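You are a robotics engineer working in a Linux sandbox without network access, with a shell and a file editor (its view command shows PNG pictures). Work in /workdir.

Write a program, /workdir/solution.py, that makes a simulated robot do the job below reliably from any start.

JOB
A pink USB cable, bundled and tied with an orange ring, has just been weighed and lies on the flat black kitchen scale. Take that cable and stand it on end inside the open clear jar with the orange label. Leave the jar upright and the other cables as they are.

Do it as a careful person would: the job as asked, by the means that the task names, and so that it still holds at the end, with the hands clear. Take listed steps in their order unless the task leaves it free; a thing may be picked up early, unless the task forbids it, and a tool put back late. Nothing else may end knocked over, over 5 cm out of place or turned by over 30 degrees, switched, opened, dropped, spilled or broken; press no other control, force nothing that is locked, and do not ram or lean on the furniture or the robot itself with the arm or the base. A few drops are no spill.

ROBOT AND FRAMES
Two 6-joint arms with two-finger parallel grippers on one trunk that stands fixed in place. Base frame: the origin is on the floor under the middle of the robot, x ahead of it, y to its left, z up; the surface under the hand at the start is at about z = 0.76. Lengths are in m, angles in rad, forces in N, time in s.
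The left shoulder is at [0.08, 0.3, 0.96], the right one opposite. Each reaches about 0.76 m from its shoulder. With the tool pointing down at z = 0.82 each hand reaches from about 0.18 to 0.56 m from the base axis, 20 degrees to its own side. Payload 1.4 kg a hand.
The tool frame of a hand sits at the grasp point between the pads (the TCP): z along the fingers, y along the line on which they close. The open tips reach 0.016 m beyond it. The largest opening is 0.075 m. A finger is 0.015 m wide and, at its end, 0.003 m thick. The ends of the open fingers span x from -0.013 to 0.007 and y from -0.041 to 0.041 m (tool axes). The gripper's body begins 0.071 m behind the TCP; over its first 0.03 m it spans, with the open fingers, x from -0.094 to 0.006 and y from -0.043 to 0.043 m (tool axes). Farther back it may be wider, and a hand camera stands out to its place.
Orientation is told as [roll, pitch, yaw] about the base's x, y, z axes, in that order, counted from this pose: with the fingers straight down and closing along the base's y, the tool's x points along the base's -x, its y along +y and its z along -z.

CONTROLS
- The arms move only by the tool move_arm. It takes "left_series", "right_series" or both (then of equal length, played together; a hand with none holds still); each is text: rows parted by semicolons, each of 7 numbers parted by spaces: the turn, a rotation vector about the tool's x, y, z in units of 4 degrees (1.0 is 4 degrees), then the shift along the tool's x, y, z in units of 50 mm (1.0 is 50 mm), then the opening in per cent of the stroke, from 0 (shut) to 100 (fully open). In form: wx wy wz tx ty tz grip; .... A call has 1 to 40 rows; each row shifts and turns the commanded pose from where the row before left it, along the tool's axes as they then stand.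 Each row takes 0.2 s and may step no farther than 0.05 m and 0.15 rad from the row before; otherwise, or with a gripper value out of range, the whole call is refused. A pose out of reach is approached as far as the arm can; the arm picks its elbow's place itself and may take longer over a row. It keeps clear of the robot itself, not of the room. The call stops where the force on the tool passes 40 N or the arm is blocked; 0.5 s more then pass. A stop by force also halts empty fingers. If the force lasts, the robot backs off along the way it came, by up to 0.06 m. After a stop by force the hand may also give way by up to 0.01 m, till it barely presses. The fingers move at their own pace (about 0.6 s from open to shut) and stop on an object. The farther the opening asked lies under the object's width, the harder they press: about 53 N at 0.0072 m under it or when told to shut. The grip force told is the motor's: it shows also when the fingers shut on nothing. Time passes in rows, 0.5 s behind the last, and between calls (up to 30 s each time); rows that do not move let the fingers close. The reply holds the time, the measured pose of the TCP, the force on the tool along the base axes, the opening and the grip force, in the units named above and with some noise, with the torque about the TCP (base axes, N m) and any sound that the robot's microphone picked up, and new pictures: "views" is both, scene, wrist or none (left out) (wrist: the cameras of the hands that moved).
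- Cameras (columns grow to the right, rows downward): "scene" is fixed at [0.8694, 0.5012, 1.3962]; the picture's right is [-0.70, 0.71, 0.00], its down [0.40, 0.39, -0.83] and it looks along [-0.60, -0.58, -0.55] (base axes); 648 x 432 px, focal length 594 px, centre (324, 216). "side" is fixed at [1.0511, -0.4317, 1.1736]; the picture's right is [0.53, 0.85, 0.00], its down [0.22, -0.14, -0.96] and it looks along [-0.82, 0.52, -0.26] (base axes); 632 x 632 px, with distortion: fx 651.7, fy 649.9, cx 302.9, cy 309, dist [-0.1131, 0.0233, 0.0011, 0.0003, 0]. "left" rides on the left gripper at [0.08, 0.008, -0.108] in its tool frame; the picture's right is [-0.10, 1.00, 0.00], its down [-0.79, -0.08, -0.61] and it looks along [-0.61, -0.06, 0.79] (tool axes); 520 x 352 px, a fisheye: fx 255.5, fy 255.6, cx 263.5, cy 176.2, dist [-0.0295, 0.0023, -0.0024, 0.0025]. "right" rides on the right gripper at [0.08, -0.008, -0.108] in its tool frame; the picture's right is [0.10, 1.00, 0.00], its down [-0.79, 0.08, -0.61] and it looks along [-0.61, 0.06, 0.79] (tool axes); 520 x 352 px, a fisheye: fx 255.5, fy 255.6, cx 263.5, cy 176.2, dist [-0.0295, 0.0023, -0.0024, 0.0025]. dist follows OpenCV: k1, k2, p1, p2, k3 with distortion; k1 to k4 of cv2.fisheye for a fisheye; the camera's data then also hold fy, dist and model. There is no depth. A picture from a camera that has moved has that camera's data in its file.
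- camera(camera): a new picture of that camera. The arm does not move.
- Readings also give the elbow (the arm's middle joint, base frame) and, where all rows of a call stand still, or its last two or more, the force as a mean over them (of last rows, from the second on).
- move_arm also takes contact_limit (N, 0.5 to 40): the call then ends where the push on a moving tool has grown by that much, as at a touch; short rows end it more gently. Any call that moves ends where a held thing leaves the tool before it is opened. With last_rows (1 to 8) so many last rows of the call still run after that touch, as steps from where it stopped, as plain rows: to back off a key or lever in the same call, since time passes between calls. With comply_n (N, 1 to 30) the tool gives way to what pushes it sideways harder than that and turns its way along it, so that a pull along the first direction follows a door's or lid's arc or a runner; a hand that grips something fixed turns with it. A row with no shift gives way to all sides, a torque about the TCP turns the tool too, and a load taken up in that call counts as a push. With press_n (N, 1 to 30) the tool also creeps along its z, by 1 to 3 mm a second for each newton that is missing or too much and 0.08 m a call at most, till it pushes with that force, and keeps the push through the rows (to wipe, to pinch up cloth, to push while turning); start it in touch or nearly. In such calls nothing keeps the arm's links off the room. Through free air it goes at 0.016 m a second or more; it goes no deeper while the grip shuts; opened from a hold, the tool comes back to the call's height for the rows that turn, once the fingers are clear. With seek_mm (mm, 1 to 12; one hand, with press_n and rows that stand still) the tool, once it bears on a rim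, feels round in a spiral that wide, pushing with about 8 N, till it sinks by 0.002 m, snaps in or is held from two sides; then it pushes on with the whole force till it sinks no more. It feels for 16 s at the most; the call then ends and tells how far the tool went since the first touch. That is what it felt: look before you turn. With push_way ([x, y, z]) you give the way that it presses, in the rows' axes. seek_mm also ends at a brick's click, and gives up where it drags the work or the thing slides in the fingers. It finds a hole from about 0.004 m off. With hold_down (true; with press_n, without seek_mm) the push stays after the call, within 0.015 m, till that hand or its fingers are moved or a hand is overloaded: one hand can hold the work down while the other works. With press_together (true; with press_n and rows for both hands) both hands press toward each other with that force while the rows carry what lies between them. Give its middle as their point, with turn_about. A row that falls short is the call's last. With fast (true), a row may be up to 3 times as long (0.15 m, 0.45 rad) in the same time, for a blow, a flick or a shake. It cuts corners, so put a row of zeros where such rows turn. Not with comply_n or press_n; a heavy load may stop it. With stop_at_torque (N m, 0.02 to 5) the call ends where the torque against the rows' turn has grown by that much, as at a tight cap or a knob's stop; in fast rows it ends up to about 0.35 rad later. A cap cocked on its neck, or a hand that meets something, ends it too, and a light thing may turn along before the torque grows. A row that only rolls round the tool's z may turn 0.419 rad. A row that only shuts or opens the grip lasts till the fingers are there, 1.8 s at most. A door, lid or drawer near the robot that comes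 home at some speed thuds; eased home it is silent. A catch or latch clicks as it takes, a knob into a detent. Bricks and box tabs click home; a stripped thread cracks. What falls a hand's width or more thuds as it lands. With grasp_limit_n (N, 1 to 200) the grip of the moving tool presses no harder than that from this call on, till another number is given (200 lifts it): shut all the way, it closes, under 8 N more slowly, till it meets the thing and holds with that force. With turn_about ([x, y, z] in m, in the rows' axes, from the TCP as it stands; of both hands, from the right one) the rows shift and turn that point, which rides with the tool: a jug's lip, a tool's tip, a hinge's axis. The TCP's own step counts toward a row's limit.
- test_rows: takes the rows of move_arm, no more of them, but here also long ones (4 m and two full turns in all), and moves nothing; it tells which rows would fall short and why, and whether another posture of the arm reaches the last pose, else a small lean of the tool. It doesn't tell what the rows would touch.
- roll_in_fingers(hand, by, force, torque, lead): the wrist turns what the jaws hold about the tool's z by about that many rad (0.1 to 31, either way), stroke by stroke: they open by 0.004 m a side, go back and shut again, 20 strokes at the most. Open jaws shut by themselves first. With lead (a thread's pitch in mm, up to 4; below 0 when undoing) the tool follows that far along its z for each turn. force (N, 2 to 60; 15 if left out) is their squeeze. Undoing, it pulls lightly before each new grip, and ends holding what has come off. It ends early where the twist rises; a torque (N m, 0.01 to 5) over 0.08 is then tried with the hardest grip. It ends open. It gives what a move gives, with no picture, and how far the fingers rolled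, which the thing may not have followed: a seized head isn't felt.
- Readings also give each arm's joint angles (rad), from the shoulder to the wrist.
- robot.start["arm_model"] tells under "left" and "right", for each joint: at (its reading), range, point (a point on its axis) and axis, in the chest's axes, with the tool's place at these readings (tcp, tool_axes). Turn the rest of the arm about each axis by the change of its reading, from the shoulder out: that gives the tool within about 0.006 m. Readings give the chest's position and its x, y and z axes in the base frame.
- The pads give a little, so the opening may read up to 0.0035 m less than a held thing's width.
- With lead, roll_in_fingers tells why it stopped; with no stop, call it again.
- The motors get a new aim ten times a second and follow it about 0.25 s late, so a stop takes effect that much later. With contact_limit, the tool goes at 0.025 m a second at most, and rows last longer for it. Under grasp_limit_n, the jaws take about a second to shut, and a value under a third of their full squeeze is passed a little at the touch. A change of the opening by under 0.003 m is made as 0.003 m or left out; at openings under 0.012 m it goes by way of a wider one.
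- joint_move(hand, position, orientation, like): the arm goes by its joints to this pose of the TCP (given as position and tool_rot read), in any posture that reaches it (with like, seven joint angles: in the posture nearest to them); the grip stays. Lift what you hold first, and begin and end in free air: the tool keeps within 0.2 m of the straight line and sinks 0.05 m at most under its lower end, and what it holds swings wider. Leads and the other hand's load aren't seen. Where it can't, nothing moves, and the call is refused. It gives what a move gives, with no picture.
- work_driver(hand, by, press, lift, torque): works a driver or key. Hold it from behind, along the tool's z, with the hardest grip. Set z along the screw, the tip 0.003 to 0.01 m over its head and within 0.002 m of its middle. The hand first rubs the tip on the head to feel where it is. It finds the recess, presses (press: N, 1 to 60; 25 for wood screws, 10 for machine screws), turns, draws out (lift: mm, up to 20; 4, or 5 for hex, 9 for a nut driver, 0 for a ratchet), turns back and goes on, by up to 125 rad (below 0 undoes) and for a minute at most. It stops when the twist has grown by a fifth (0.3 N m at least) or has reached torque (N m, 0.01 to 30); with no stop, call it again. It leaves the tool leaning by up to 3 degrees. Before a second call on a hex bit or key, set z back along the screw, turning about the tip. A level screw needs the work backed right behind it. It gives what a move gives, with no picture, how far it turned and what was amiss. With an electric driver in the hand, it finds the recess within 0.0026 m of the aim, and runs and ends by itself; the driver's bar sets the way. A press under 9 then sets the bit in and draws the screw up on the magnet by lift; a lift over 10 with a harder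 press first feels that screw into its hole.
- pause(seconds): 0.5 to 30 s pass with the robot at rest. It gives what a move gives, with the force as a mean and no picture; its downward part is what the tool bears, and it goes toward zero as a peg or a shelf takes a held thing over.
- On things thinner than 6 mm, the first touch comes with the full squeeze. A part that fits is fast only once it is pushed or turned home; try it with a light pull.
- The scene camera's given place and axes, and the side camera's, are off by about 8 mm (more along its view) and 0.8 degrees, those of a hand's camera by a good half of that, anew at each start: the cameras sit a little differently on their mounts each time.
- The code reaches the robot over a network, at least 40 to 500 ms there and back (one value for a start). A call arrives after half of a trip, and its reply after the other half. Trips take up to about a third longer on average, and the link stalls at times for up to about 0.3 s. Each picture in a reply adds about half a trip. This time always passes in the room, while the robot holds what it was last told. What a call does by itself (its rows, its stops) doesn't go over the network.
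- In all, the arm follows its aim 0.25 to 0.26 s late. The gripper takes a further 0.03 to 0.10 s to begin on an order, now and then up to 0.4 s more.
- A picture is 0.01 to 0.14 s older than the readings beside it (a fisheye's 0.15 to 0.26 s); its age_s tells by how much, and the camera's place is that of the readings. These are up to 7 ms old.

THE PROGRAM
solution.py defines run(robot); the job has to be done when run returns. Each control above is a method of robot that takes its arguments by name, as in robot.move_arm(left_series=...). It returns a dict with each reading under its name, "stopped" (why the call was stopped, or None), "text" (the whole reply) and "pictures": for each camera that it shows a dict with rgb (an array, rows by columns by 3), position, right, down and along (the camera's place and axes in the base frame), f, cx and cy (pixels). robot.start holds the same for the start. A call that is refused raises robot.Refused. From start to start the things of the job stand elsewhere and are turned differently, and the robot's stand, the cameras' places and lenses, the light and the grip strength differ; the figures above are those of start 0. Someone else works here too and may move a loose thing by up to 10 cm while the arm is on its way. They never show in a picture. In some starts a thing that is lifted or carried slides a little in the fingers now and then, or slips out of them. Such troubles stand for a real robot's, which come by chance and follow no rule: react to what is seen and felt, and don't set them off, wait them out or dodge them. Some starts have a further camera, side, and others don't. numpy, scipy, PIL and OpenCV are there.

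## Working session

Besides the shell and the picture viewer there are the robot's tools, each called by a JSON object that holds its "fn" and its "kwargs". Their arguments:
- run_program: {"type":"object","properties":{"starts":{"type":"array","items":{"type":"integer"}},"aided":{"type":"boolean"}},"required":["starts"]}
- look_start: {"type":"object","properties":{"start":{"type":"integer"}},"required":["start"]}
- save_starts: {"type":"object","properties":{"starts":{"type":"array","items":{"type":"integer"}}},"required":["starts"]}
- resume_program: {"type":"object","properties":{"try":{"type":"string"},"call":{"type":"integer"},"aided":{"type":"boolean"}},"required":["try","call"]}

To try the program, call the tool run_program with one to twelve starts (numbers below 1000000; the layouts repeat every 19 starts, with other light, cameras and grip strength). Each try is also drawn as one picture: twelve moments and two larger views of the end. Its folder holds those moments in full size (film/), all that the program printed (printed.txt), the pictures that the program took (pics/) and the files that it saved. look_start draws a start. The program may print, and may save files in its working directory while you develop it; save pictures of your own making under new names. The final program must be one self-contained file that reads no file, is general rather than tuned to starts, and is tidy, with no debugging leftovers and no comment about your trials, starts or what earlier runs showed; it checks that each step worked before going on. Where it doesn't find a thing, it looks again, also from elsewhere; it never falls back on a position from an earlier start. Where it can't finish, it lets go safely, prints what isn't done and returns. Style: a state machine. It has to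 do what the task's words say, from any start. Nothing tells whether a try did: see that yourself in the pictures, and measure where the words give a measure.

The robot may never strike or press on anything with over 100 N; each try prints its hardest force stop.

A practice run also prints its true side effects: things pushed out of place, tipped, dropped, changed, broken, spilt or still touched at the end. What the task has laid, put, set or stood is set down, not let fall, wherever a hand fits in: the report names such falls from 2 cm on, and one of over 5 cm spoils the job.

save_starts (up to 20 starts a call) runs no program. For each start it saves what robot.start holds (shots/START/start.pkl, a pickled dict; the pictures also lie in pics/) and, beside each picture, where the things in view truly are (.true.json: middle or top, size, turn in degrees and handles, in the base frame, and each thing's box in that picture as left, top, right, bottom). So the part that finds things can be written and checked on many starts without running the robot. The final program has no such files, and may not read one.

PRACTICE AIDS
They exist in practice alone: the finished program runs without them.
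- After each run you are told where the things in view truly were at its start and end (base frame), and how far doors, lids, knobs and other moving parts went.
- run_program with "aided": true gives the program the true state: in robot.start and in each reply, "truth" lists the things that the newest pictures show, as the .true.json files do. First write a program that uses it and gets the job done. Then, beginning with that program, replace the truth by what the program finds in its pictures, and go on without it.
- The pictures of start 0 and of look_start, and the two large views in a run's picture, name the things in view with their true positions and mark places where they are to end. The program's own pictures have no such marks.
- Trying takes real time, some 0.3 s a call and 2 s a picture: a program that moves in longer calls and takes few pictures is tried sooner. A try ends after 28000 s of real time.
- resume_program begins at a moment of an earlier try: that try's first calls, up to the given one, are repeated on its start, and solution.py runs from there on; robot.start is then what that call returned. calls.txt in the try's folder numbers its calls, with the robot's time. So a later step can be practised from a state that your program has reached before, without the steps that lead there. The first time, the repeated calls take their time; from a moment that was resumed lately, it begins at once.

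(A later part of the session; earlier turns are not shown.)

View /workdir/v/a.png

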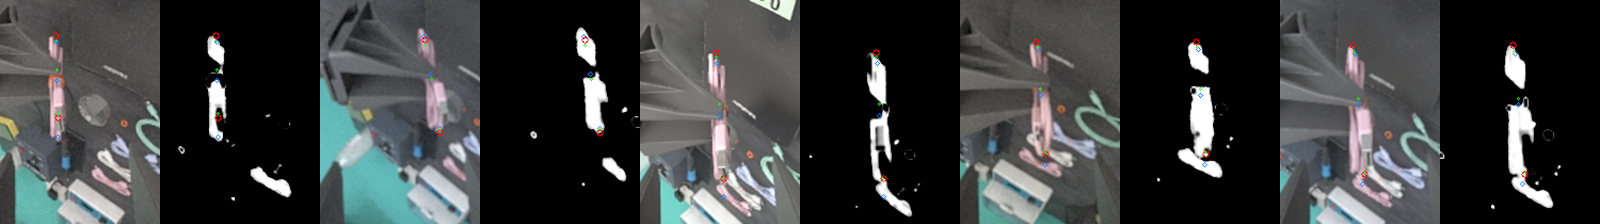

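```bash
cd /workdir/dev; ls; wc -l p*.py; cat p0_head.py p1_see.py
```

```text
an.py
base.py
build.sh
cam.py
col.py
col2.py
e1.py
e2.py
e3.py
fitjar.py
fitjar2.py
hand.py
kin.py
ln.py
mk.sh
mont.py
o1.py
o2.py
p0_head.py
p1_see.py
p2_arm.py
p3_job.py
p8_fault.py
p9_log.py
reach.py
rs.py
sd.py
show.py
sm.sh
t1.py
t2.py
t3.py
t4.py
t5.py
t6.py
t7.py
t8.py
t9.py
vw.py
  145 p0_head.py
  280 p1_see.py
  352 p2_arm.py
  318 p3_job.py
   51 p8_fault.py
   62 p9_log.py
 1208 total
"""Stand the tied pink USB cable on end inside the clear jar.

The jar is deeper than the cable is long, so the cable has to hang from the
finger tips.  One hand lifts it by its tied waist, the other takes it over by
one end, and lowers it to the jar's floor, guided by its own camera.

Poses are 4 x 4 matrices in the base frame; lengths are in m, angles in rad.
A cable's pose has its origin in the ring, x along the bundle and z across its
flat faces.  A jar's pose has its origin in the middle of the mouth, z upward.
"""
from collections import namedtuple
from enum import Enum, auto
from functools import cached_property

import cv2
import numpy as np
from scipy.optimize import least_squares
from scipy.spatial.transform import Rotation

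DEG = np.pi / 180
UP = np.array([0.0, 0.0, 1.0])

TABLE_Z = 0.76
SCALE_Z = TABLE_Z + 0.018
WORK_MIDDLE = np.array([0.5, 0.0])                      # of the part of the table that the hands reach
WORK_SPAN = np.array([0.22, 0.46])

CABLE_LENGTH = 0.117
CABLE_BREADTH = 0.034
CABLE_THICKNESS = 0.013

JAR_RADIUS = 0.052
JAR_HEIGHT = 0.136
JAR_DEPTH = 0.132
JAR_NECK = ((0.049, 0.0), (0.051, -0.019))              # bright circles: radius, height
JAR_FLOOR = ((0.027, -0.132), (0.042, -0.132))
JAR_LABEL = (-0.065, -0.100)                            # heights within the label

FULL_OPENING = 0.075
EMPTY_GAP = 0.004
TIP_LENGTH = 0.016                                      # from the TCP to the finger tips
PAD_MIDDLE = -0.004                                     # along the tool's x
CAMERA_WAY = np.array([-0.61, 0.0, 0.79])               # in the tool frame
HAND_SPHERES = np.array([                               # x, y, z in the tool frame, radius
    [-0.003, -0.012, 0.0, 0.018], [-0.003, 0.012, 0.0, 0.018],
    [-0.02, -0.02, -0.035, 0.027], [-0.02, 0.02, -0.035, 0.027],
    [-0.02, -0.025, -0.075, 0.03], [-0.02, 0.025, -0.075, 0.03],
    [-0.068, -0.02, -0.078, 0.028], [-0.068, 0.02, -0.078, 0.028],
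    [-0.043, 0.0, -0.12, 0.04], [-0.043, 0.0, -0.167, 0.05],
    [0.03, 0.0, -0.115, 0.015], [0.08, 0.0, -0.108, 0.022]])
FOREARM_SPHERES = 6
LEAST_ELBOW_BEND = 24 * DEG                             # a straighter arm is hard to steer
JOINT_ROOM = 6 * DEG
SWING_ROOM = 0.035
CREEP_PER_ROW = 0.0035

LOOKOUT_Z = 1.04
LOOKOUTS = ((0.37, 0.03, 30 * DEG, 35 * DEG),           # ahead, inward, heading inward, pitch
            (0.36, 0.10, 15 * DEG, 5 * DEG),
            (0.44, -0.04, 55 * DEG, 40 * DEG))
HOVER_HEIGHT = 0.075
WAIST_GAP = (0.009, 0.03)                               # least and greatest, for a sound grip
FLAT_GAP = (0.005, 0.019)
MEETING_Z = 0.93
MEETING_LEEWAY = np.array([0.05, 0.15, 0.08])
TAKING_STANDOFFS = (0.085, 0.055, 0.03)
TAKING_SLACKS = ((0.013, 4 * DEG), (0.006, 2 * DEG), (0.004, 2 * DEG))
HOLDING_SLACKS = ((0.005, 8 * DEG), (0.012, 15 * DEG))
END_GRIP_DEPTH = 0.02                                   # from the cable's end to the TCP
LEAST_FREE_LENGTH = 0.078                               # from the TCP to the cable's foot
HANGING_PITCHES = np.array([25, 35, 45]) * DEG          # at the first, the fingers' wedge is upright
HANGING_PITCH_RANGE = (15 * DEG, 45 * DEG)
HANGING_OFFSETS = (-0.011, 0.015)                       # of the TCP at these pitches, with the wedge centred
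GREATEST_LEAN = 12 * DEG
JAR_STANDOFFS = (0.09, 0.16, 0.02)                      # for the carrying hand's first look

CABLE_SCORE = 0.65                                      # least scores that count as a find
JAR_SCORE = 0.25
STANDING_SHARE = 0.4

MOST_SETBACKS = 10
MOST_STEPS = 90


# ---------------------------------------------------------------- geometry

def unit(v):
    return v / np.linalg.norm(v, axis=-1, keepdims=True)


def ramp(x, low, high):
    return np.clip((x - low) / (high - low), 0.0, 1.0)


def pose_of(position=(0, 0, 0), axes=None):
    pose = np.eye(4)
    pose[:3, 3] = position
    if axes is not None:
        pose[:3, :3] = axes
    return pose


def shift(x=0.0, y=0.0, z=0.0):
    return pose_of((x, y, z))


def turn(x=0.0, y=0.0, z=0.0):
    """The pure rotation with this rotation vector."""
    return pose_of(axes=Rotation.from_rotvec([x, y, z]).as_matrix())


def frame(origin, x, z):
    """The pose with this x axis and a z axis as near to the given one as may be."""
    x = unit(np.asarray(x, float))
    y = unit(np.cross(z, x))
    return pose_of(origin, np.column_stack([x, y, np.cross(x, y)]))


def carry(pose, points):
    """Points given in a pose's axes (or in each of several poses'), in the base frame."""
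    return np.asarray(points) @ np.swapaxes(pose[..., :3, :3], -1, -2) + pose[..., None, :3, 3]


def rotation_between(start, end):
    return Rotation.from_matrix(end[..., :3, :3] @ np.swapaxes(start[..., :3, :3], -1, -2)).as_rotvec()


def nudged(pose, offset):
    """The pose shifted along the base's axes."""
    return pose_of(offset) @ pose


def pivoted(pose, pivot, rotation):
    """The pose turned about a point by a rotation vector, both in the base frame."""
    return pose_of(pivot) @ turn(*rotation) @ pose_of(-pivot) @ pose


def circle(radius, height, count):
    angle = np.linspace(0, 2 * np.pi, count, endpoint=False)
    return np.column_stack([radius * np.cos(angle), radius * np.sin(angle), np.full(count, height)])


def grid(*ranges):
    return np.stack(np.meshgrid(*ranges, indexing="ij"), -1).reshape(-1, len(ranges))


# ---------------------------------------------------------------- pictures

class View:
    """One picture, with its camera's model and its colour maps."""

    def __init__(self, picture):
        self.rgb = np.asarray(picture["rgb"], np.float32)
        self.position = np.array(picture["position"], float)
        axes = np.column_stack([picture["right"], picture["down"], picture["along"]])
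        self.axes = Rotation.from_matrix(axes).as_matrix()
        self.focal = np.array([picture["f"], picture.get("fy", picture["f"])])
        self.centre = np.array([picture["cx"], picture["cy"]])
        self.fisheye = picture.get("model") == "fisheye"
        self.dist = np.zeros(5)
        for index, value in enumerate(picture.get("dist", ())):
            self.dist[index] = value

    def project(self, points):
        x, y, z = np.moveaxis((points - self.position) @ self.axes, -1, 0)
        if self.fisheye:
            radius = np.hypot(x, y) + 1e-12
            angle = np.minimum(np.arctan2(radius, z), 1.4)
            gain = angle * np.polyval([*self.dist[3::-1], 1], angle ** 2) / radius
            x, y = x * gain, y * gain
        else:
            k1, k2, p1, p2, k3 = self.dist
            x, y = x / np.maximum(z, 1e-3), y / np.maximum(z, 1e-3)
            r2 = np.minimum(x * x + y * y, 1.0)
            gain = np.polyval([k3, k2, k1, 1], r2)
            x, y = x * gain + 2 * p1 * x * y + p2 * (r2 + 2 * x * x), y * gain + 2 * p2 * x * y + p1 * (r2 + 2 * y * y)
        return (np.stack([x, y], -1) * self.focal + self.centre).astype(np.float32)

    @staticmethod
    def sample(layer, pixels):
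        """A map's values at these pixels; zero outside the picture."""
        flat = pixels.reshape(-1, 2).astype(np.float32)
        padded = np.vstack([flat, np.zeros((-len(flat) % 512, 2), np.float32)]).reshape(-1, 512, 2)
        return cv2.remap(layer, padded, None, cv2.INTER_LINEAR).ravel()[:len(flat)].reshape(pixels.shape[:-1])

    def at(self, layer, points):
        return self.sample(layer, self.project(points))

    def shows(self, points):
        return self.at(np.ones(self.rgb.shape[:2], np.float32), points) > 0.99

    @cached_property
    def tints(self):
        """Brightness, and red and blue against green with the picture's cast taken out."""
        smooth = cv2.GaussianBlur(self.rgb, (0, 0), 0.7)
        log = np.log(smooth + 12)
        red, blue = log[..., 0] - log[..., 1], log[..., 2] - log[..., 1]
        plain = (smooth.min(2) > 25) & (smooth.max(2) < 245)
        if plain.any():
            red, blue = red - np.median(red[plain]), blue - np.median(blue[plain])
        return smooth[..., 0], red, blue

    @cached_property
    def pink(self):
        light, red, blue = self.tints
        grain = 3.5 / (light + 1)
        fringe = cv2.dilate(self.orange, np.ones((3, 3))) if self.fisheye else 0.0
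        return (ramp(light, 28, 48) * ramp(red - grain, 0.0, 0.06) * ramp(red + blue - grain, 0.03, 0.12)
                * ramp(red - blue, -0.06, 0.0) * ramp(red - blue, 0.5, 0.3) * (1 - fringe))

    @cached_property
    def deep_pink(self):
        """Pink graded by its depth, so that faint reflections count little."""
        return self.pink * ramp(self.tints[1], 0.03, 0.18)

    @cached_property
    def orange(self):
        light, red, blue = self.tints
        return ramp(light, 55, 90) * ramp(red, 0.2, 0.35) * ramp(red - blue, 0.28, 0.55)

    @cached_property
    def shine(self):
        """Whiteness, evened out so that a bright line stands out alike on any ground."""
        return cv2.GaussianBlur(np.log(self.rgb.min(2) + 25), (0, 0), 0.7)


# ---------------------------------------------------------------- finding the cable

Bundle = namedtuple("Bundle", "score ring ends")


def bundle_end(view, half, breadth):
    """Where the pink stops along a pose's x axis, about half a cable's length from its origin."""
    alongs, acrosses = np.arange(0.03, 0.095, 0.0005), np.arange(-breadth / 2, breadth / 2, 0.0005)
    strip = view.at(view.deep_pink, carry(half, grid(alongs, acrosses, [0.0]))).reshape(len(alongs), -1)
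    profile = cv2.blur(strip, (6, 1)).max(1)
    fall = np.correlate(profile, np.r_[np.full(8, 1 / 8), np.full(4, -1 / 4), np.zeros(4)], "same")
    likely = np.exp(-0.5 * ((alongs - CABLE_LENGTH / 2) / 0.011) ** 2)
    return carry(half, [[alongs[np.argmax((fall + 0.05) * likely)], 0, 0]])[0]


def match_bundle(view, plane, span, angles, breadth, cell, ring_shows=True):
    """Bundles seen on a plane, best first: pink, of the cable's length, with an orange ring.

    The ring is sought within span (along x and y) of the plane's origin, and
    the bundle at these angles to its x.  Ring and ends are points of the plane.
    """
    border = int(0.085 / cell)
    xs, ys = (np.arange(-int(s / cell) - border, int(s / cell) + border + 1) * cell for s in span)
    cells = np.stack(np.meshgrid(xs, ys), -1)
    pixels = view.project(carry(plane, np.dstack([cells, np.zeros(cells.shape[:2])])))
    orange = view.sample(view.orange, pixels) * ring_shows
    disc = cv2.getStructuringElement(cv2.MORPH_ELLIPSE, (int(0.004 / cell) * 2 + 1,) * 2)
    body = cv2.morphologyEx(view.sample(view.pink, pixels), cv2.MORPH_CLOSE, disc)

    def along_across(offsets, angle):
        return offsets @ [np.cos(angle), np.sin(angle)], offsets @ [-np.sin(angle), np.cos(angle)]

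    window = np.stack(np.meshgrid(*[np.arange(-border, border + 1) * cell] * 2), -1)
    shapes = []
    for angle in angles:
        along, across = np.abs(along_across(window, angle))
        half = np.interp(along, [0.008, 0.035], [0.007, breadth / 2])
        lobes = (along > (0.005 if ring_shows else 0.018)) & (along < 0.05) & (across < 0.7 * half)
        around = (along < 0.08) & (across < half + 0.016) & ((across > half + 0.006) | (along > 0.068))
        shapes.append(cv2.filter2D(body, -1, (lobes / lobes.sum() - around / around.sum()).astype(np.float32)))
    shape = np.max(shapes, 0)
    spot = cv2.GaussianBlur(orange, (0, 0), 0.002 / cell) - 0.7 * cv2.GaussianBlur(orange, (0, 0), 0.008 / cell)
    score = shape * (0.55 + 0.45 * ramp(spot, 0.02, 0.35)) + 0.1 * spot * (shape > 0.2)
    score[(np.abs(cells) > span).any(-1)] = 0

    found = []
    while score.max() > (0.3 if ring_shows else 0.2) and len(found) < 4:
        peak = np.unravel_index(score.argmax(), score.shape)
        ring, angle = cells[peak], angles[np.argmax([s[peak] for s in shapes])]
        for _ in range(3):
            along, across = along_across(cells - ring, angle)
            inside = (np.abs(along) < 0.055) & (np.abs(across) < breadth / 2 + 0.006)
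            weights = body[inside] + 1e-6
            middle = np.average(cells[inside], 0, weights)
            spread = np.cov(cells[inside].T, aweights=weights)
            angle += (np.arctan2(2 * spread[0, 1], spread[0, 0] - spread[1, 1]) / 2 - angle + np.pi / 2) % np.pi - np.pi / 2
            axis = np.array([np.cos(angle), np.sin(angle)])
            ring = middle + axis * ((ring - middle) @ axis)
        pose = plane @ shift(*ring) @ turn(z=angle)
        ends = np.array([bundle_end(view, half, breadth) for half in (pose @ turn(z=np.pi), pose)])
        found.append(Bundle(float(score[peak]), pose[:3, 3] if ring_shows else ends.mean(0), ends))
        score[np.linalg.norm(cells - cells[peak], axis=-1) < 0.06] = 0
    return found


def lying_cables(view, middle, span, cell):
    """The cables that lie flat within span of a point, at about its height: poses and scores."""
    bundles = match_bundle(view, pose_of(middle), span, np.arange(0, 180, 10) * DEG, CABLE_BREADTH, cell)
    return [(frame(b.ring, b.ends[1] - b.ends[0], UP), b.score) for b in bundles if b.score > CABLE_SCORE]


def sight_cable(view, expected, slack, pivot=None, ring_shows=True):
    """The pose of a cable that is nearly where expected, seen from any side, or None.

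    Its length in the picture tells its distance.  What the picture leaves open
    follows from slack: how far it may have shifted and turned.  A pivot is the
    point where fingers hold it; they hide its first end.
    """
    plane = frame(expected[:3, 3], expected[:3, 0], view.position - expected[:3, 3])
    section = plane[:3, 1:3].T @ expected[:3, 1:3] * [CABLE_BREADTH, CABLE_THICKNESS]
    breadth, depth = np.linalg.norm(section, axis=1)
    bundles = match_bundle(view, plane, (0.045, 0.045), np.arange(-24, 25, 4) * DEG, breadth, 0.001, ring_shows)
    if not bundles:
        return None
    seen = unit(np.vstack([bundles[0].ring, bundles[0].ends]) - view.position)
    doubt = np.array([[0.12 * depth], [0.002 if pivot is None else 0.008], [0.002]])
    weights = np.linalg.norm(plane[:3, 3] - view.position) / doubt
    pivot = expected[:3, 3] if pivot is None else pivot
    ways, rounding = np.array([[-1.0], [1.0]]), 0.35 * depth

    def moved(change):
        return nudged(pivoted(expected, pivot, change[3:] * slack[1]), change[:3] * slack[0])

    def misfit(change):
        ring, axis = moved(change)[:3, [3, 0]].T
        loops = ring + ways * axis * (CABLE_LENGTH / 2 - rounding)
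        rays = unit(loops - view.position)
        outline = loops + ways * rounding * unit(axis - rays * (rays @ axis)[:, None])
        marks = np.vstack([ring + 0.004 * plane[:3, 2], outline])
        errors = (unit(marks - view.position) - seen) * weights
        tempered = errors / (1 + (errors ** 2).sum(1, keepdims=True) / 9) ** 0.4
        return np.r_[tempered.ravel(), change]

    starts = np.zeros(6), np.r_[(bundles[0].ring - expected[:3, 3]) / slack[0], 0, 0, 0]
    fit = min((least_squares(misfit, start) for start in starts), key=lambda fit: fit.cost)
    return moved(fit.x) if fit.cost < 15 else None


# ---------------------------------------------------------------- finding the jar

def jar_poses(parameters):
    """Poses from rows of: the middle of the mouth, and the lean about x and y."""
    poses = np.tile(np.eye(4), (len(parameters), 1, 1))
    poses[:, :3, 3] = parameters[:, :3]
    poses[:, :3, :3] = Rotation.from_rotvec(np.column_stack([parameters[:, 3:], np.zeros(len(parameters))])).as_matrix()
    return poses


def line_strength(view, poses, circles, width):
    """How well these circles of the jar fall on bright lines, for each pose: up to 1."""
    pixels = view.project(carry(poses[:, None], np.array([circle(*c, 48) for c in circles])))
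    tangent = np.roll(pixels, 1, -2) - np.roll(pixels, -1, -2)
    normal = width * unit(tangent[..., ::-1] * [1, -1] + 1e-6)
    on, inner, outer = (view.sample(view.shine, pixels + k * normal) for k in (0, -1, 1))
    ridge = on - 0.5 * np.maximum(inner, outer) - 0.25 * (inner + outer)
    seen = np.minimum(inner, outer) > 3.0
    return (np.tanh(np.maximum(ridge, -0.05) / 0.15) * seen).mean((1, 2))


def label_share(view, poses):
    """The share of orange where the label would show, for each pose."""
    band = np.vstack([circle(JAR_RADIUS * 0.95, height, 16) for height in JAR_LABEL])
    return view.at(view.orange, carry(poses, band)).mean(-1)


def fit_jar(view, start, spread, lean):
    """The pose near start (five parameters) that fits the picture best, and its score."""
    random = np.random.default_rng(0)
    ray = unit(start[:3] - view.position)
    distance = np.linalg.norm(start[:3] - view.position)
    width = np.clip(0.0025 * view.focal[0] / distance, 1.7, 4.0)
    covariance = np.diag([spread ** 2] * 3 + [lean ** 2] * 2)
    covariance[:3, :3] += np.outer(ray, ray) * (2 * spread) ** 2
    mean, best, best_score = start, start, -1.0
    for count in (700, 400, 300, 200, 150, 150, 100, 100):
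        trials = np.vstack([best, random.multivariate_normal(mean, covariance, count)])
        poses = jar_poses(trials)
        scores = (line_strength(view, poses, JAR_NECK, width) + 0.2 * line_strength(view, poses, JAR_FLOOR, width)
                  - 0.01 * (trials[:, 3:] ** 2).sum(1) / (4 * DEG) ** 2)
        elite = trials[np.argsort(-scores)[:16]]
        best, best_score = elite[0], scores.max()
        mean = elite[:8].mean(0)
        covariance = 0.15 * covariance + (elite - mean).T @ (elite - mean) / len(elite)
    return jar_poses(best[None])[0], float(best_score)


def find_jar(view, middle, span, by_label=False):
    """The jar's pose within span of a point, as this camera sees it, and its score; or None."""
    step = 0.005
    heights = np.arange(-0.024, 0.025, 0.008) if view.fisheye else np.zeros(1)
    places = middle + grid(*(np.arange(-s, s + step, step) for s in span), [0.0])
    ridges = cv2.dilate(ramp(view.shine - cv2.GaussianBlur(view.shine, (0, 0), 2.5), 0.0, 0.15), np.ones((2, 2)))
    ridges = cv2.GaussianBlur(ridges, (0, 0), 1.0)
    neck = np.vstack([circle(0.05, height, 24) for height in (0.0, -0.009, -0.019)])
    beside = np.vstack([circle(0.032, -0.009, 12), circle(0.068, -0.009, 12)])
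    if by_label:
        places = places[label_share(view, jar_poses(np.pad(places, ((0, 0), (0, 2))))) > 0.02]
    if not len(places):
        return None
    places = (places[:, None] + heights[:, None] * UP).reshape(-1, 3)
    rough = np.concatenate([view.at(ridges, part[:, None] + neck).mean(1) - view.at(ridges, part[:, None] + beside).mean(1)
                            for part in np.array_split(places, len(places) // 4000 + 1)])
    fits = []
    for _ in range(3):
        place = places[rough.argmax()]
        fits.append(fit_jar(view, np.r_[place, 0, 0], 0.005, (2.5 if view.fisheye else 0.5) * DEG))
        rough[np.linalg.norm(places - place, axis=1) < 0.015] = -1
    pose, score = max(fits, key=lambda fit: fit[1])
    return (pose, score) if score > JAR_SCORE else None


def standing_share(view, jar):
    """How much of the best line from the jar's floor up to its neck looks pink."""
    feet = np.vstack([circle(0.0, -JAR_DEPTH, 1), circle(0.015, -JAR_DEPTH, 6), circle(0.03, -JAR_DEPTH, 12)])
    tops = np.vstack([circle(0.0, -0.02, 1), circle(0.02, -0.02, 12), circle(0.04, -0.025, 30)])
    lines = np.linspace(feet[:, None], tops[None], 24)
    return view.at(view.pink, carry(jar, lines)).mean(0).max()


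def agreed(finds):
    """The pose on which several cameras' finds (pose and score) agree best, or None."""
    if not finds:
        return None
    places = np.array([pose[:3, 3] for pose, _ in finds])
    scores = np.array([score for _, score in finds])
    near = np.linalg.norm(places[:, None, :2] - places[:, :2], axis=-1) < 0.06
    best = np.argmax(near @ scores + 0.5 * scores)
    return pose_of(np.median(places[near[best]], 0), finds[best][0][:3, :3])
```

```bash
cd /workdir/dev; cat p2_arm.py
```

```text
# ---------------------------------------------------------------- the arms

class Setback(Exception):
    """A step did not come out as planned."""


def pitched(heading, pitch):
    """The tool's axes when it points toward a heading, pitched up from straight down."""
    return turn(z=heading) @ turn(y=np.pi - pitch)


class Arm:
    """One arm: its readings, its kinematics and its moves.

    Every move is told as a step from the measured pose, so that the next one
    makes up for what the soft joints left over.
    """

    def __init__(self, robot, side, readings):
        self.robot, self.side, self.readings = robot, side, readings
        model = robot.start["arm_model"][side]
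        chest = pose_of(robot.start["chest position"], np.transpose(robot.start["chest axes"]))
        self.joints = np.linalg.norm(model["axis"], axis=1) > 0.5
        self.zero = np.array(model["at"])[self.joints]
        self.points = carry(chest, np.array(model["point"])[self.joints])
        self.axes = unit(np.array(model["axis"])[self.joints]) @ chest[:3, :3].T
        self.tool = chest @ frame(model["tcp"], model["tool_axes"][0], model["tool_axes"][2])
        self.low, self.high = np.array(model["range"])[self.joints].T
        upper_arm, forearm = unit(np.diff(self.points[1:4], axis=0))
        self.low[2] = self.zero[2] - np.arccos(upper_arm @ forearm) + LEAST_ELBOW_BEND
        self.opening = self.gap
        self.held = None        # the cable's pose in the tool frame
        self.trail = []         # poses by which to back out of a tight spot, innermost last

    @property
    def pose(self):
        turned = Rotation.from_euler("xyz", self.readings[f"{self.side}_tool_rot"]).as_matrix()
        return pose_of(self.readings[f"{self.side}_position"], turned * [-1, 1, -1])

    @property
    def angles(self):
        return np.array(self.readings[f"{self.side}_joint angles"])[self.joints]

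    @property
    def gap(self):
        return self.readings[f"{self.side}_finger_gap"]

    def heading(self, point):
        x, y = point[:2] - self.points[0, :2]
        return np.arctan2(y, x)

    def lookout(self, ahead, inward, heading, pitch):
        """A pose from which the hand's camera overlooks the table."""
        way = -np.sign(self.points[0, 1])
        return nudged(pitched(way * heading, pitch), (ahead, self.points[0, 1] + way * inward, LOOKOUT_Z))

    def forward(self, angles):
        """For each row of angles: the tool's pose, a point on each joint's axis, and the axes."""
        pose = np.tile(np.eye(4), (len(angles), 1, 1))
        points, axes = [], []
        for point, axis, angle in zip(self.points, self.axes, (angles - self.zero).T):
            points.append(carry(pose, [point])[:, 0])
            axes.append(pose[:, :3, :3] @ axis)
            step = np.tile(np.eye(4), (len(angles), 1, 1))
            step[:, :3, :3] = Rotation.from_rotvec(angle[:, None] * axis).as_matrix()
            step[:, :3, 3] = point - step[:, :3, :3] @ point
            pose = pose @ step
        return pose @ self.tool, np.stack(points, 1), np.stack(axes, 1)

    def solve(self, poses):
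        """Joint angles for each pose, and their room to the nearest limit (negative: out of reach)."""
        poses = np.reshape(poses, (-1, 4, 4))
        angles = np.tile((self.low + self.high) / 2, (len(poses), 1))
        for _ in range(30):
            tool, points, axes = self.forward(angles)
            error = np.hstack([poses[:, :3, 3] - tool[:, :3, 3], 0.2 * rotation_between(tool, poses)])
            effect = np.dstack([np.cross(axes, tool[:, None, :3, 3] - points), 0.2 * axes])
            step = np.linalg.solve(effect @ effect.swapaxes(1, 2) + 3e-4 * np.eye(6), effect @ error[..., None])[..., 0]
            step *= 0.5 / np.maximum(np.abs(step).max(1, keepdims=True), 0.5)
            angles = np.clip(angles + step, self.low, self.high)
        miss = np.linalg.norm(error, axis=1)
        return angles, np.where(miss < 0.001, np.minimum(angles - self.low, self.high - angles).min(1), -10 * miss)

    def within_reach(self, pose, pivot):
        """The pose, pitched outward about a point by as little as brings it within reach."""
        across = pitched(self.heading(pivot), 0.0)[:3, 1]
        poses = np.array([pivoted(pose, pivot, -across * extra) for extra in np.arange(0, 31, 2) * DEG])
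        return poses[np.argmax(np.minimum(self.solve(poses)[1], JOINT_ROOM))]

    def spheres(self, angles, held=None):
        """Spheres (x, y, z, radius) round the forearm, the hand and what it holds, for each row of angles."""
        tool, points, _ = self.forward(np.reshape(angles, (-1, 6)))
        hand = HAND_SPHERES
        if held is not None:
            cable = carry(held, np.outer(np.linspace(-0.042, 0.042, 4), [1, 0, 0]))
            hand = np.vstack([hand, np.column_stack([cable, np.full(4, CABLE_BREADTH / 2)])])
        forearm = np.linspace(points[:, 2], points[:, 3], FOREARM_SPHERES - 1, axis=1)
        centres = np.hstack([forearm, points[:, 4:5], carry(tool, hand[:, :3])])
        radii = np.r_[np.full(FOREARM_SPHERES, 0.045), hand[:, 3]]
        return np.dstack([centres, np.broadcast_to(radii, centres.shape[:2])])

    def play(self, rows, **options):
        """Run rows of rotation vector and shift, with the opening last asked for."""
        rows = np.column_stack([rows / np.repeat([4 * DEG, 0.05], 3),
                                np.full(len(rows), min(100 * self.opening / FULL_OPENING, 100))])
        for part in np.array_split(rows, -(-len(rows) // 40)):
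            series = "; ".join(" ".join(f"{value:.5f}" for value in row) for row in part)
            self.readings.update(self.robot.move_arm(**{f"{self.side}_series": series}, views="none", **options))
            if self.readings["stopped"]:
                raise Setback(f"the {self.side} arm was stopped: {self.readings['stopped']}")
        if self.held is not None and self.gap < EMPTY_GAP:
            raise Setback(f"the cable has slipped out of the {self.side} hand")

    def follow(self, poses):
        """Move through close-set poses, of which the first is the present one."""
        steps = np.linalg.inv(poses[:-1]) @ poses[1:]
        rows = np.hstack([Rotation.from_matrix(steps[:, :3, :3]).as_rotvec(), steps[:, :3, 3]])
        self.play(np.vstack([rows, np.zeros(6)]))

    def sweep(self, path):
        """Move along a path of joint angles."""
        poses = self.forward(path)[0]
        effort = np.maximum(np.linalg.norm(np.diff(poses[:, :3, 3], axis=0), axis=1) / 0.03,
                            np.linalg.norm(rotation_between(poses[:-1], poses[1:]), axis=1) / 0.1)
        progress = np.r_[0, np.cumsum(effort + 1e-6)]
        marks = np.linspace(0, progress[-1], int(progress[-1]) + 2)
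        self.follow(self.forward(np.column_stack([np.interp(marks, progress, joint) for joint in path.T]))[0])

    def glide(self, goal, tolerance=0.004, stride=0.015):
        """Move straight to a pose, then make up for the lag."""
        if self.solve(goal)[1][0] < -0.03:
            raise Setback(f"a pose is out of the {self.side} arm's reach")
        for attempt in range(4):
            start = self.pose
            offset, rotation = goal[:3, 3] - start[:3, 3], rotation_between(start, goal)
            if attempt and np.linalg.norm(offset) < tolerance:
                return
            count = int(max(np.linalg.norm(offset) / stride, np.linalg.norm(rotation) / 0.08)) + 2
            self.follow(np.array([nudged(pivoted(start, start[:3, 3], part * rotation), part * offset)
                                  for part in np.linspace(0, 1, count)]))
        if np.linalg.norm(goal[:3, 3] - self.pose[:3, 3]) > tolerance + 0.012:
            raise Setback(f"the {self.side} hand does not get where it is sent")

    def feel_down(self, depth):
        """Sink gently by about this depth; tells whether the hand came to rest on something before."""
        goal = self.pose[2, 3] - depth
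        while self.pose[2, 3] > goal:
            before = self.pose
            count = int(np.clip((before[2, 3] - goal) / CREEP_PER_ROW, 4, 12))
            self.play(np.zeros((count, 6)), press_n=1, push_way=(-before[2, :3]).tolist())
            if before[2, 3] - self.pose[2, 3] < 0.0015:
                return True
        return False

    def ease_off(self):
        """Take the push off what the hand rests on."""
        self.follow(np.array([self.pose, nudged(self.pose, 0.004 * UP)]))

    def grip(self, opening):
        self.opening = opening
        if opening > 0:
            self.held = None
        self.play(np.zeros((3, 6)))

    def take_stock(self):
        """Forget a cable that has slipped out, and let go of what was not gripped as planned."""
        if self.gap < EMPTY_GAP:
            self.held = None
        elif self.held is None and self.opening == 0:
            self.grip(self.gap + 0.02)

    def back_out(self):
        while self.trail:
            self.glide(self.trail[-1], tolerance=0.012)
            self.trail.pop()


# ---------------------------------------------------------------- keeping clear

def room_to_jar(spheres, jar):
    beside = np.linalg.norm(spheres[..., :2] - jar[:2, 3], axis=-1) - JAR_RADIUS
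    above = spheres[..., 2] - jar[2, 3]
    outside = np.hypot(np.maximum(beside, 0), np.maximum(above, 0))
    return (outside + np.minimum(np.maximum(beside, above), 0) - spheres[..., 3]).min(-1)


def room_to_table(spheres):
    """Room to the low things on the table, and to the tall ones beyond the work area."""
    far_edge = WORK_MIDDLE[0] + WORK_SPAN[0] + 0.05
    return (np.minimum(spheres[..., 2] - SCALE_Z, far_edge - spheres[..., 0]) - spheres[..., 3]).min(-1)


def room_between(first, second):
    distances = np.linalg.norm(first[:, :, None, :3] - second[:, None, :, :3], axis=-1)
    return (distances - first[:, :, None, 3] - second[:, None, :, 3]).min((1, 2))


def shortfall(value, wanted):
    return np.maximum(wanted - value, 0)


def plan_swing(arm, goal, other, jar):
    """A short arc of joint angles to a pose that keeps clear of the jar, the table and the other arm."""
    (end,), (room,) = arm.solve(goal)
    if room < -0.05:
        raise Setback(f"a pose is out of the {arm.side} arm's reach")
    bows = np.random.default_rng(0).normal(size=(160, 6)) * np.linspace(0, 0.6, 160)[:, None]
    part = np.linspace(0, 1, 30)[:, None]
    paths = np.clip(arm.angles + part * (end - arm.angles) + 4 * part * (1 - part) * bows[:, None],
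                    np.minimum(arm.low, arm.angles), np.maximum(arm.high, arm.angles))
    spheres = arm.spheres(paths, arm.held)
    rooms = np.minimum(room_to_table(spheres), room_between(spheres, other.spheres(other.angles, other.held)))
    if jar is not None:
        rooms = np.minimum(rooms, room_to_jar(spheres, jar))
    rooms = rooms.reshape(len(paths), -1)
    lengths = np.linalg.norm(np.diff(paths, axis=1), axis=2).sum(1)
    best = np.argmin(lengths + 60 * shortfall(rooms, SWING_ROOM).max(1) + 120 * shortfall(rooms, SWING_ROOM).mean(1))
    if rooms[best].min() < min(rooms[best, 0], rooms[best, -1], 0.01) - 0.005:
        raise Setback(f"the {arm.side} arm finds no clear way")
    return paths[best]


# ---------------------------------------------------------------- choosing grips

def waist_grip(tilt, roll):
    """The cable's pose in a hand that holds it by the ring, leaning back by tilt and sideways by roll."""
    return shift(PAD_MIDDLE, 0, TIP_LENGTH - CABLE_THICKNESS / 2) @ turn(y=-tilt) @ turn(x=np.pi + roll)


def end_grip(pitch):
    """The cable's pose in a hand that pinches its first end flat: it hangs upright at this pitch."""
    along = np.array([np.sin(pitch), 0, np.cos(pitch)])
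    return frame(along * (CABLE_LENGTH / 2 - END_GRIP_DEPTH), along, (0, 1, 0))


def foot_of(cable):
    """The end of a cable that its x axis points to."""
    return carry(cable, [[CABLE_LENGTH / 2, 0, 0]])[0]


def hover_pose(arm, grasp):
    heading = arm.heading(grasp[:3, 3])
    return nudged(grasp, (-0.02 * np.cos(heading), -0.02 * np.sin(heading), HOVER_HEIGHT))


def hanging_pose(arm, held, jar, foot_height, back=0.0):
    """The pose that hangs the cable over the jar's middle, or back from it, its foot this high over the rim."""
    pitch = np.clip(np.arctan2(held[0, 0], held[2, 0]), *HANGING_PITCH_RANGE)
    ahead = np.interp(pitch, HANGING_PITCH_RANGE, HANGING_OFFSETS) - back
    pose = turn(z=arm.heading(jar[:3, 3])) @ shift(ahead, -held[1, 3]) @ pitched(0.0, pitch)
    foot = foot_of(pose @ held)
    pose = nudged(pose, (foot_height - foot[2]) * UP)
    pivot = np.r_[foot[:2], min(max(foot_height, 0.0), pose[2, 3])]
    return arm.within_reach(jar @ pose, carry(jar, [pivot])[0])


def can_place(arm, held, jar, lean=GREATEST_LEAN):
    """Whether the arm can stand the cable on the jar's floor, holding it so, within this lean."""
    if foot_of(held) @ held[:3, 0] < LEAST_FREE_LENGTH:
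        return False
    pose = hanging_pose(arm, held, jar, -JAR_DEPTH)
    return (pose @ held)[:3, 0] @ jar[:3, 2] < -np.cos(lean) and arm.solve(pose)[1][0] > 0


def taking_grip(arm, jar):
    """The end grip with which this arm can place the cable, if it can at all."""
    grips = [end_grip(pitch) for pitch in HANGING_PITCHES]
    return next((grip for grip in grips if can_place(arm, grip, jar, GREATEST_LEAN / 3)), grips[-1])


def choose_waist_grip(arm, cable, jar):
    """The cost of the best way for an arm to grip a lying cable by its ring, and that grip."""
    leans = grid(np.array([12, 22, 3, 32, -8]) * DEG, np.array([0, -5, 5, -10, 10, -16, 16, -22, 22]) * DEG)
    grips = np.array([waist_grip(*lean) for lean in leans])
    grasps = cable @ np.linalg.inv(grips)
    angles, room = arm.solve(grasps)
    room = np.minimum(room, arm.solve([nudged(grasp, 0.04 * UP) for grasp in grasps])[1])
    hover_room = arm.solve([hover_pose(arm, grasp) for grasp in grasps])[1]
    clear = room_to_jar(arm.spheres(angles), jar)
    costs = (np.abs(leans[:, 0] - 12 * DEG) + 2 * np.abs(leans[:, 1]) + 0.05 * np.abs(angles - arm.angles).sum(1)
             + 3 * shortfall(room, 18 * DEG) + 30 * shortfall(clear, SWING_ROOM))
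    costs[(np.minimum(room, hover_room) <= 0) | (clear < -0.005)] = np.inf
    return costs.min(), grips[costs.argmin()]


def choose_pick(arms, cable, jar):
    """The arm and the waist grip for a lying cable, and the cable's pose with its x toward the hand's camera."""
    options = []
    for arm, other in (arms, arms[::-1]):
        extra_hand_over = not can_place(other, taking_grip(other, jar), jar)
        for lying in (cable, cable @ turn(z=np.pi)):
            cost, grip = choose_waist_grip(arm, lying, jar)
            options.append((cost + extra_hand_over, arm, grip, lying))
    cost, *choice = min(options, key=lambda option: option[0])
    if not np.isfinite(cost):
        raise Setback("no hand can get at the cable")
    return choice


def choose_laying(arm, spot, jar):
    """A pose that holds the cable over a spot, as level as the arm can set it down there."""
    ways = grid(np.arange(0, 360, 15) * DEG, np.arange(-45, 76, 10) * DEG)
    poses = np.array([pitched(*way) for way in ways])
    steepness = np.abs((poses @ arm.held)[:, 2, 0])
    poses[:, :3, 3] = spot + np.outer(steepness * CABLE_LENGTH / 2, UP) - (poses @ arm.held)[:, :3, 3]
    angles, room = arm.solve(poses)
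    poses[:, 2, 3] += HOVER_HEIGHT / 2
    spheres = arm.spheres(angles)
    clear = np.minimum(room_to_jar(spheres, jar), room_to_table(spheres) + 0.02)
    return poses[np.argmin(steepness + 10 * shortfall(np.minimum(room, arm.solve(poses)[1]), JOINT_ROOM)
                           + 100 * shortfall(clear, 0.005))]


def choose_meeting(giver, taker, grip, spot, jar):
    """The giver's pose for the hand-over near a spot, and the taker's pose in the cable's frame.

    The taker gets the free end.  Both arms should be far from their limits and
    clear of everything, and the taker's camera should not face the lamps.
    """
    random = np.random.default_rng(0)
    options = []
    for flip in (turn(z=np.pi), turn(y=np.pi)):
        taking = flip @ np.linalg.inv(grip)
        places = np.tile(spot, (700, 1))
        turns = Rotation.from_quat(random.normal(size=(700, 4)))
        for spread in (1.0, 0.6, 0.3, 0.15):
            cables = np.tile(np.eye(4), (len(places), 1, 1))
            cables[:, :3, 3], cables[:, :3, :3] = places, turns.as_matrix()
            gives, takes = cables @ np.linalg.inv(giver.held), cables @ taking
            costs = np.linalg.norm((places - spot) / MEETING_LEEWAY, axis=1) ** 2
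            costs += 2 * shortfall(-takes[:, 2, :3] @ CAMERA_WAY, 0.4)
            bodies = []
            for arm, poses in ((giver, gives), (taker, takes), (taker, takes @ shift(z=-TAKING_STANDOFFS[0]))):
                angles, room = arm.solve(poses)
                spheres = arm.spheres(angles, giver.held if arm is giver else None)
                clear = np.minimum(room_to_jar(spheres, jar), room_to_table(spheres))
                costs += (8 * shortfall(room, 25 * DEG) + 100 * shortfall(clear, SWING_ROOM + 0.01)
                          + 0.1 * np.abs(angles - arm.angles).sum(1) + 10 * ((room < 0) | (clear < 0)))
                bodies.append(spheres)
            for one, other in (bodies[:2], bodies[1::-1]):
                costs += 100 * shortfall(room_between(one[:, :FOREARM_SPHERES], other), SWING_ROOM)
            elite = np.repeat(np.argsort(costs)[:10], 25)
            best = costs[elite[0]], gives[elite[0]], taking
            noise = spread * random.normal(size=(len(elite), 6)) * (np.arange(len(elite)) % 25 > 0)[:, None]
            places, turns = places[elite] + 0.03 * noise[:, :3], Rotation.from_rotvec(0.25 * noise[:, 3:]) * turns[elite]
        options.append(best)
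    cost, *choice = min(options, key=lambda option: option[0])
    if cost > 10:
        raise Setback("the hands find no place to meet")
    return choice
```

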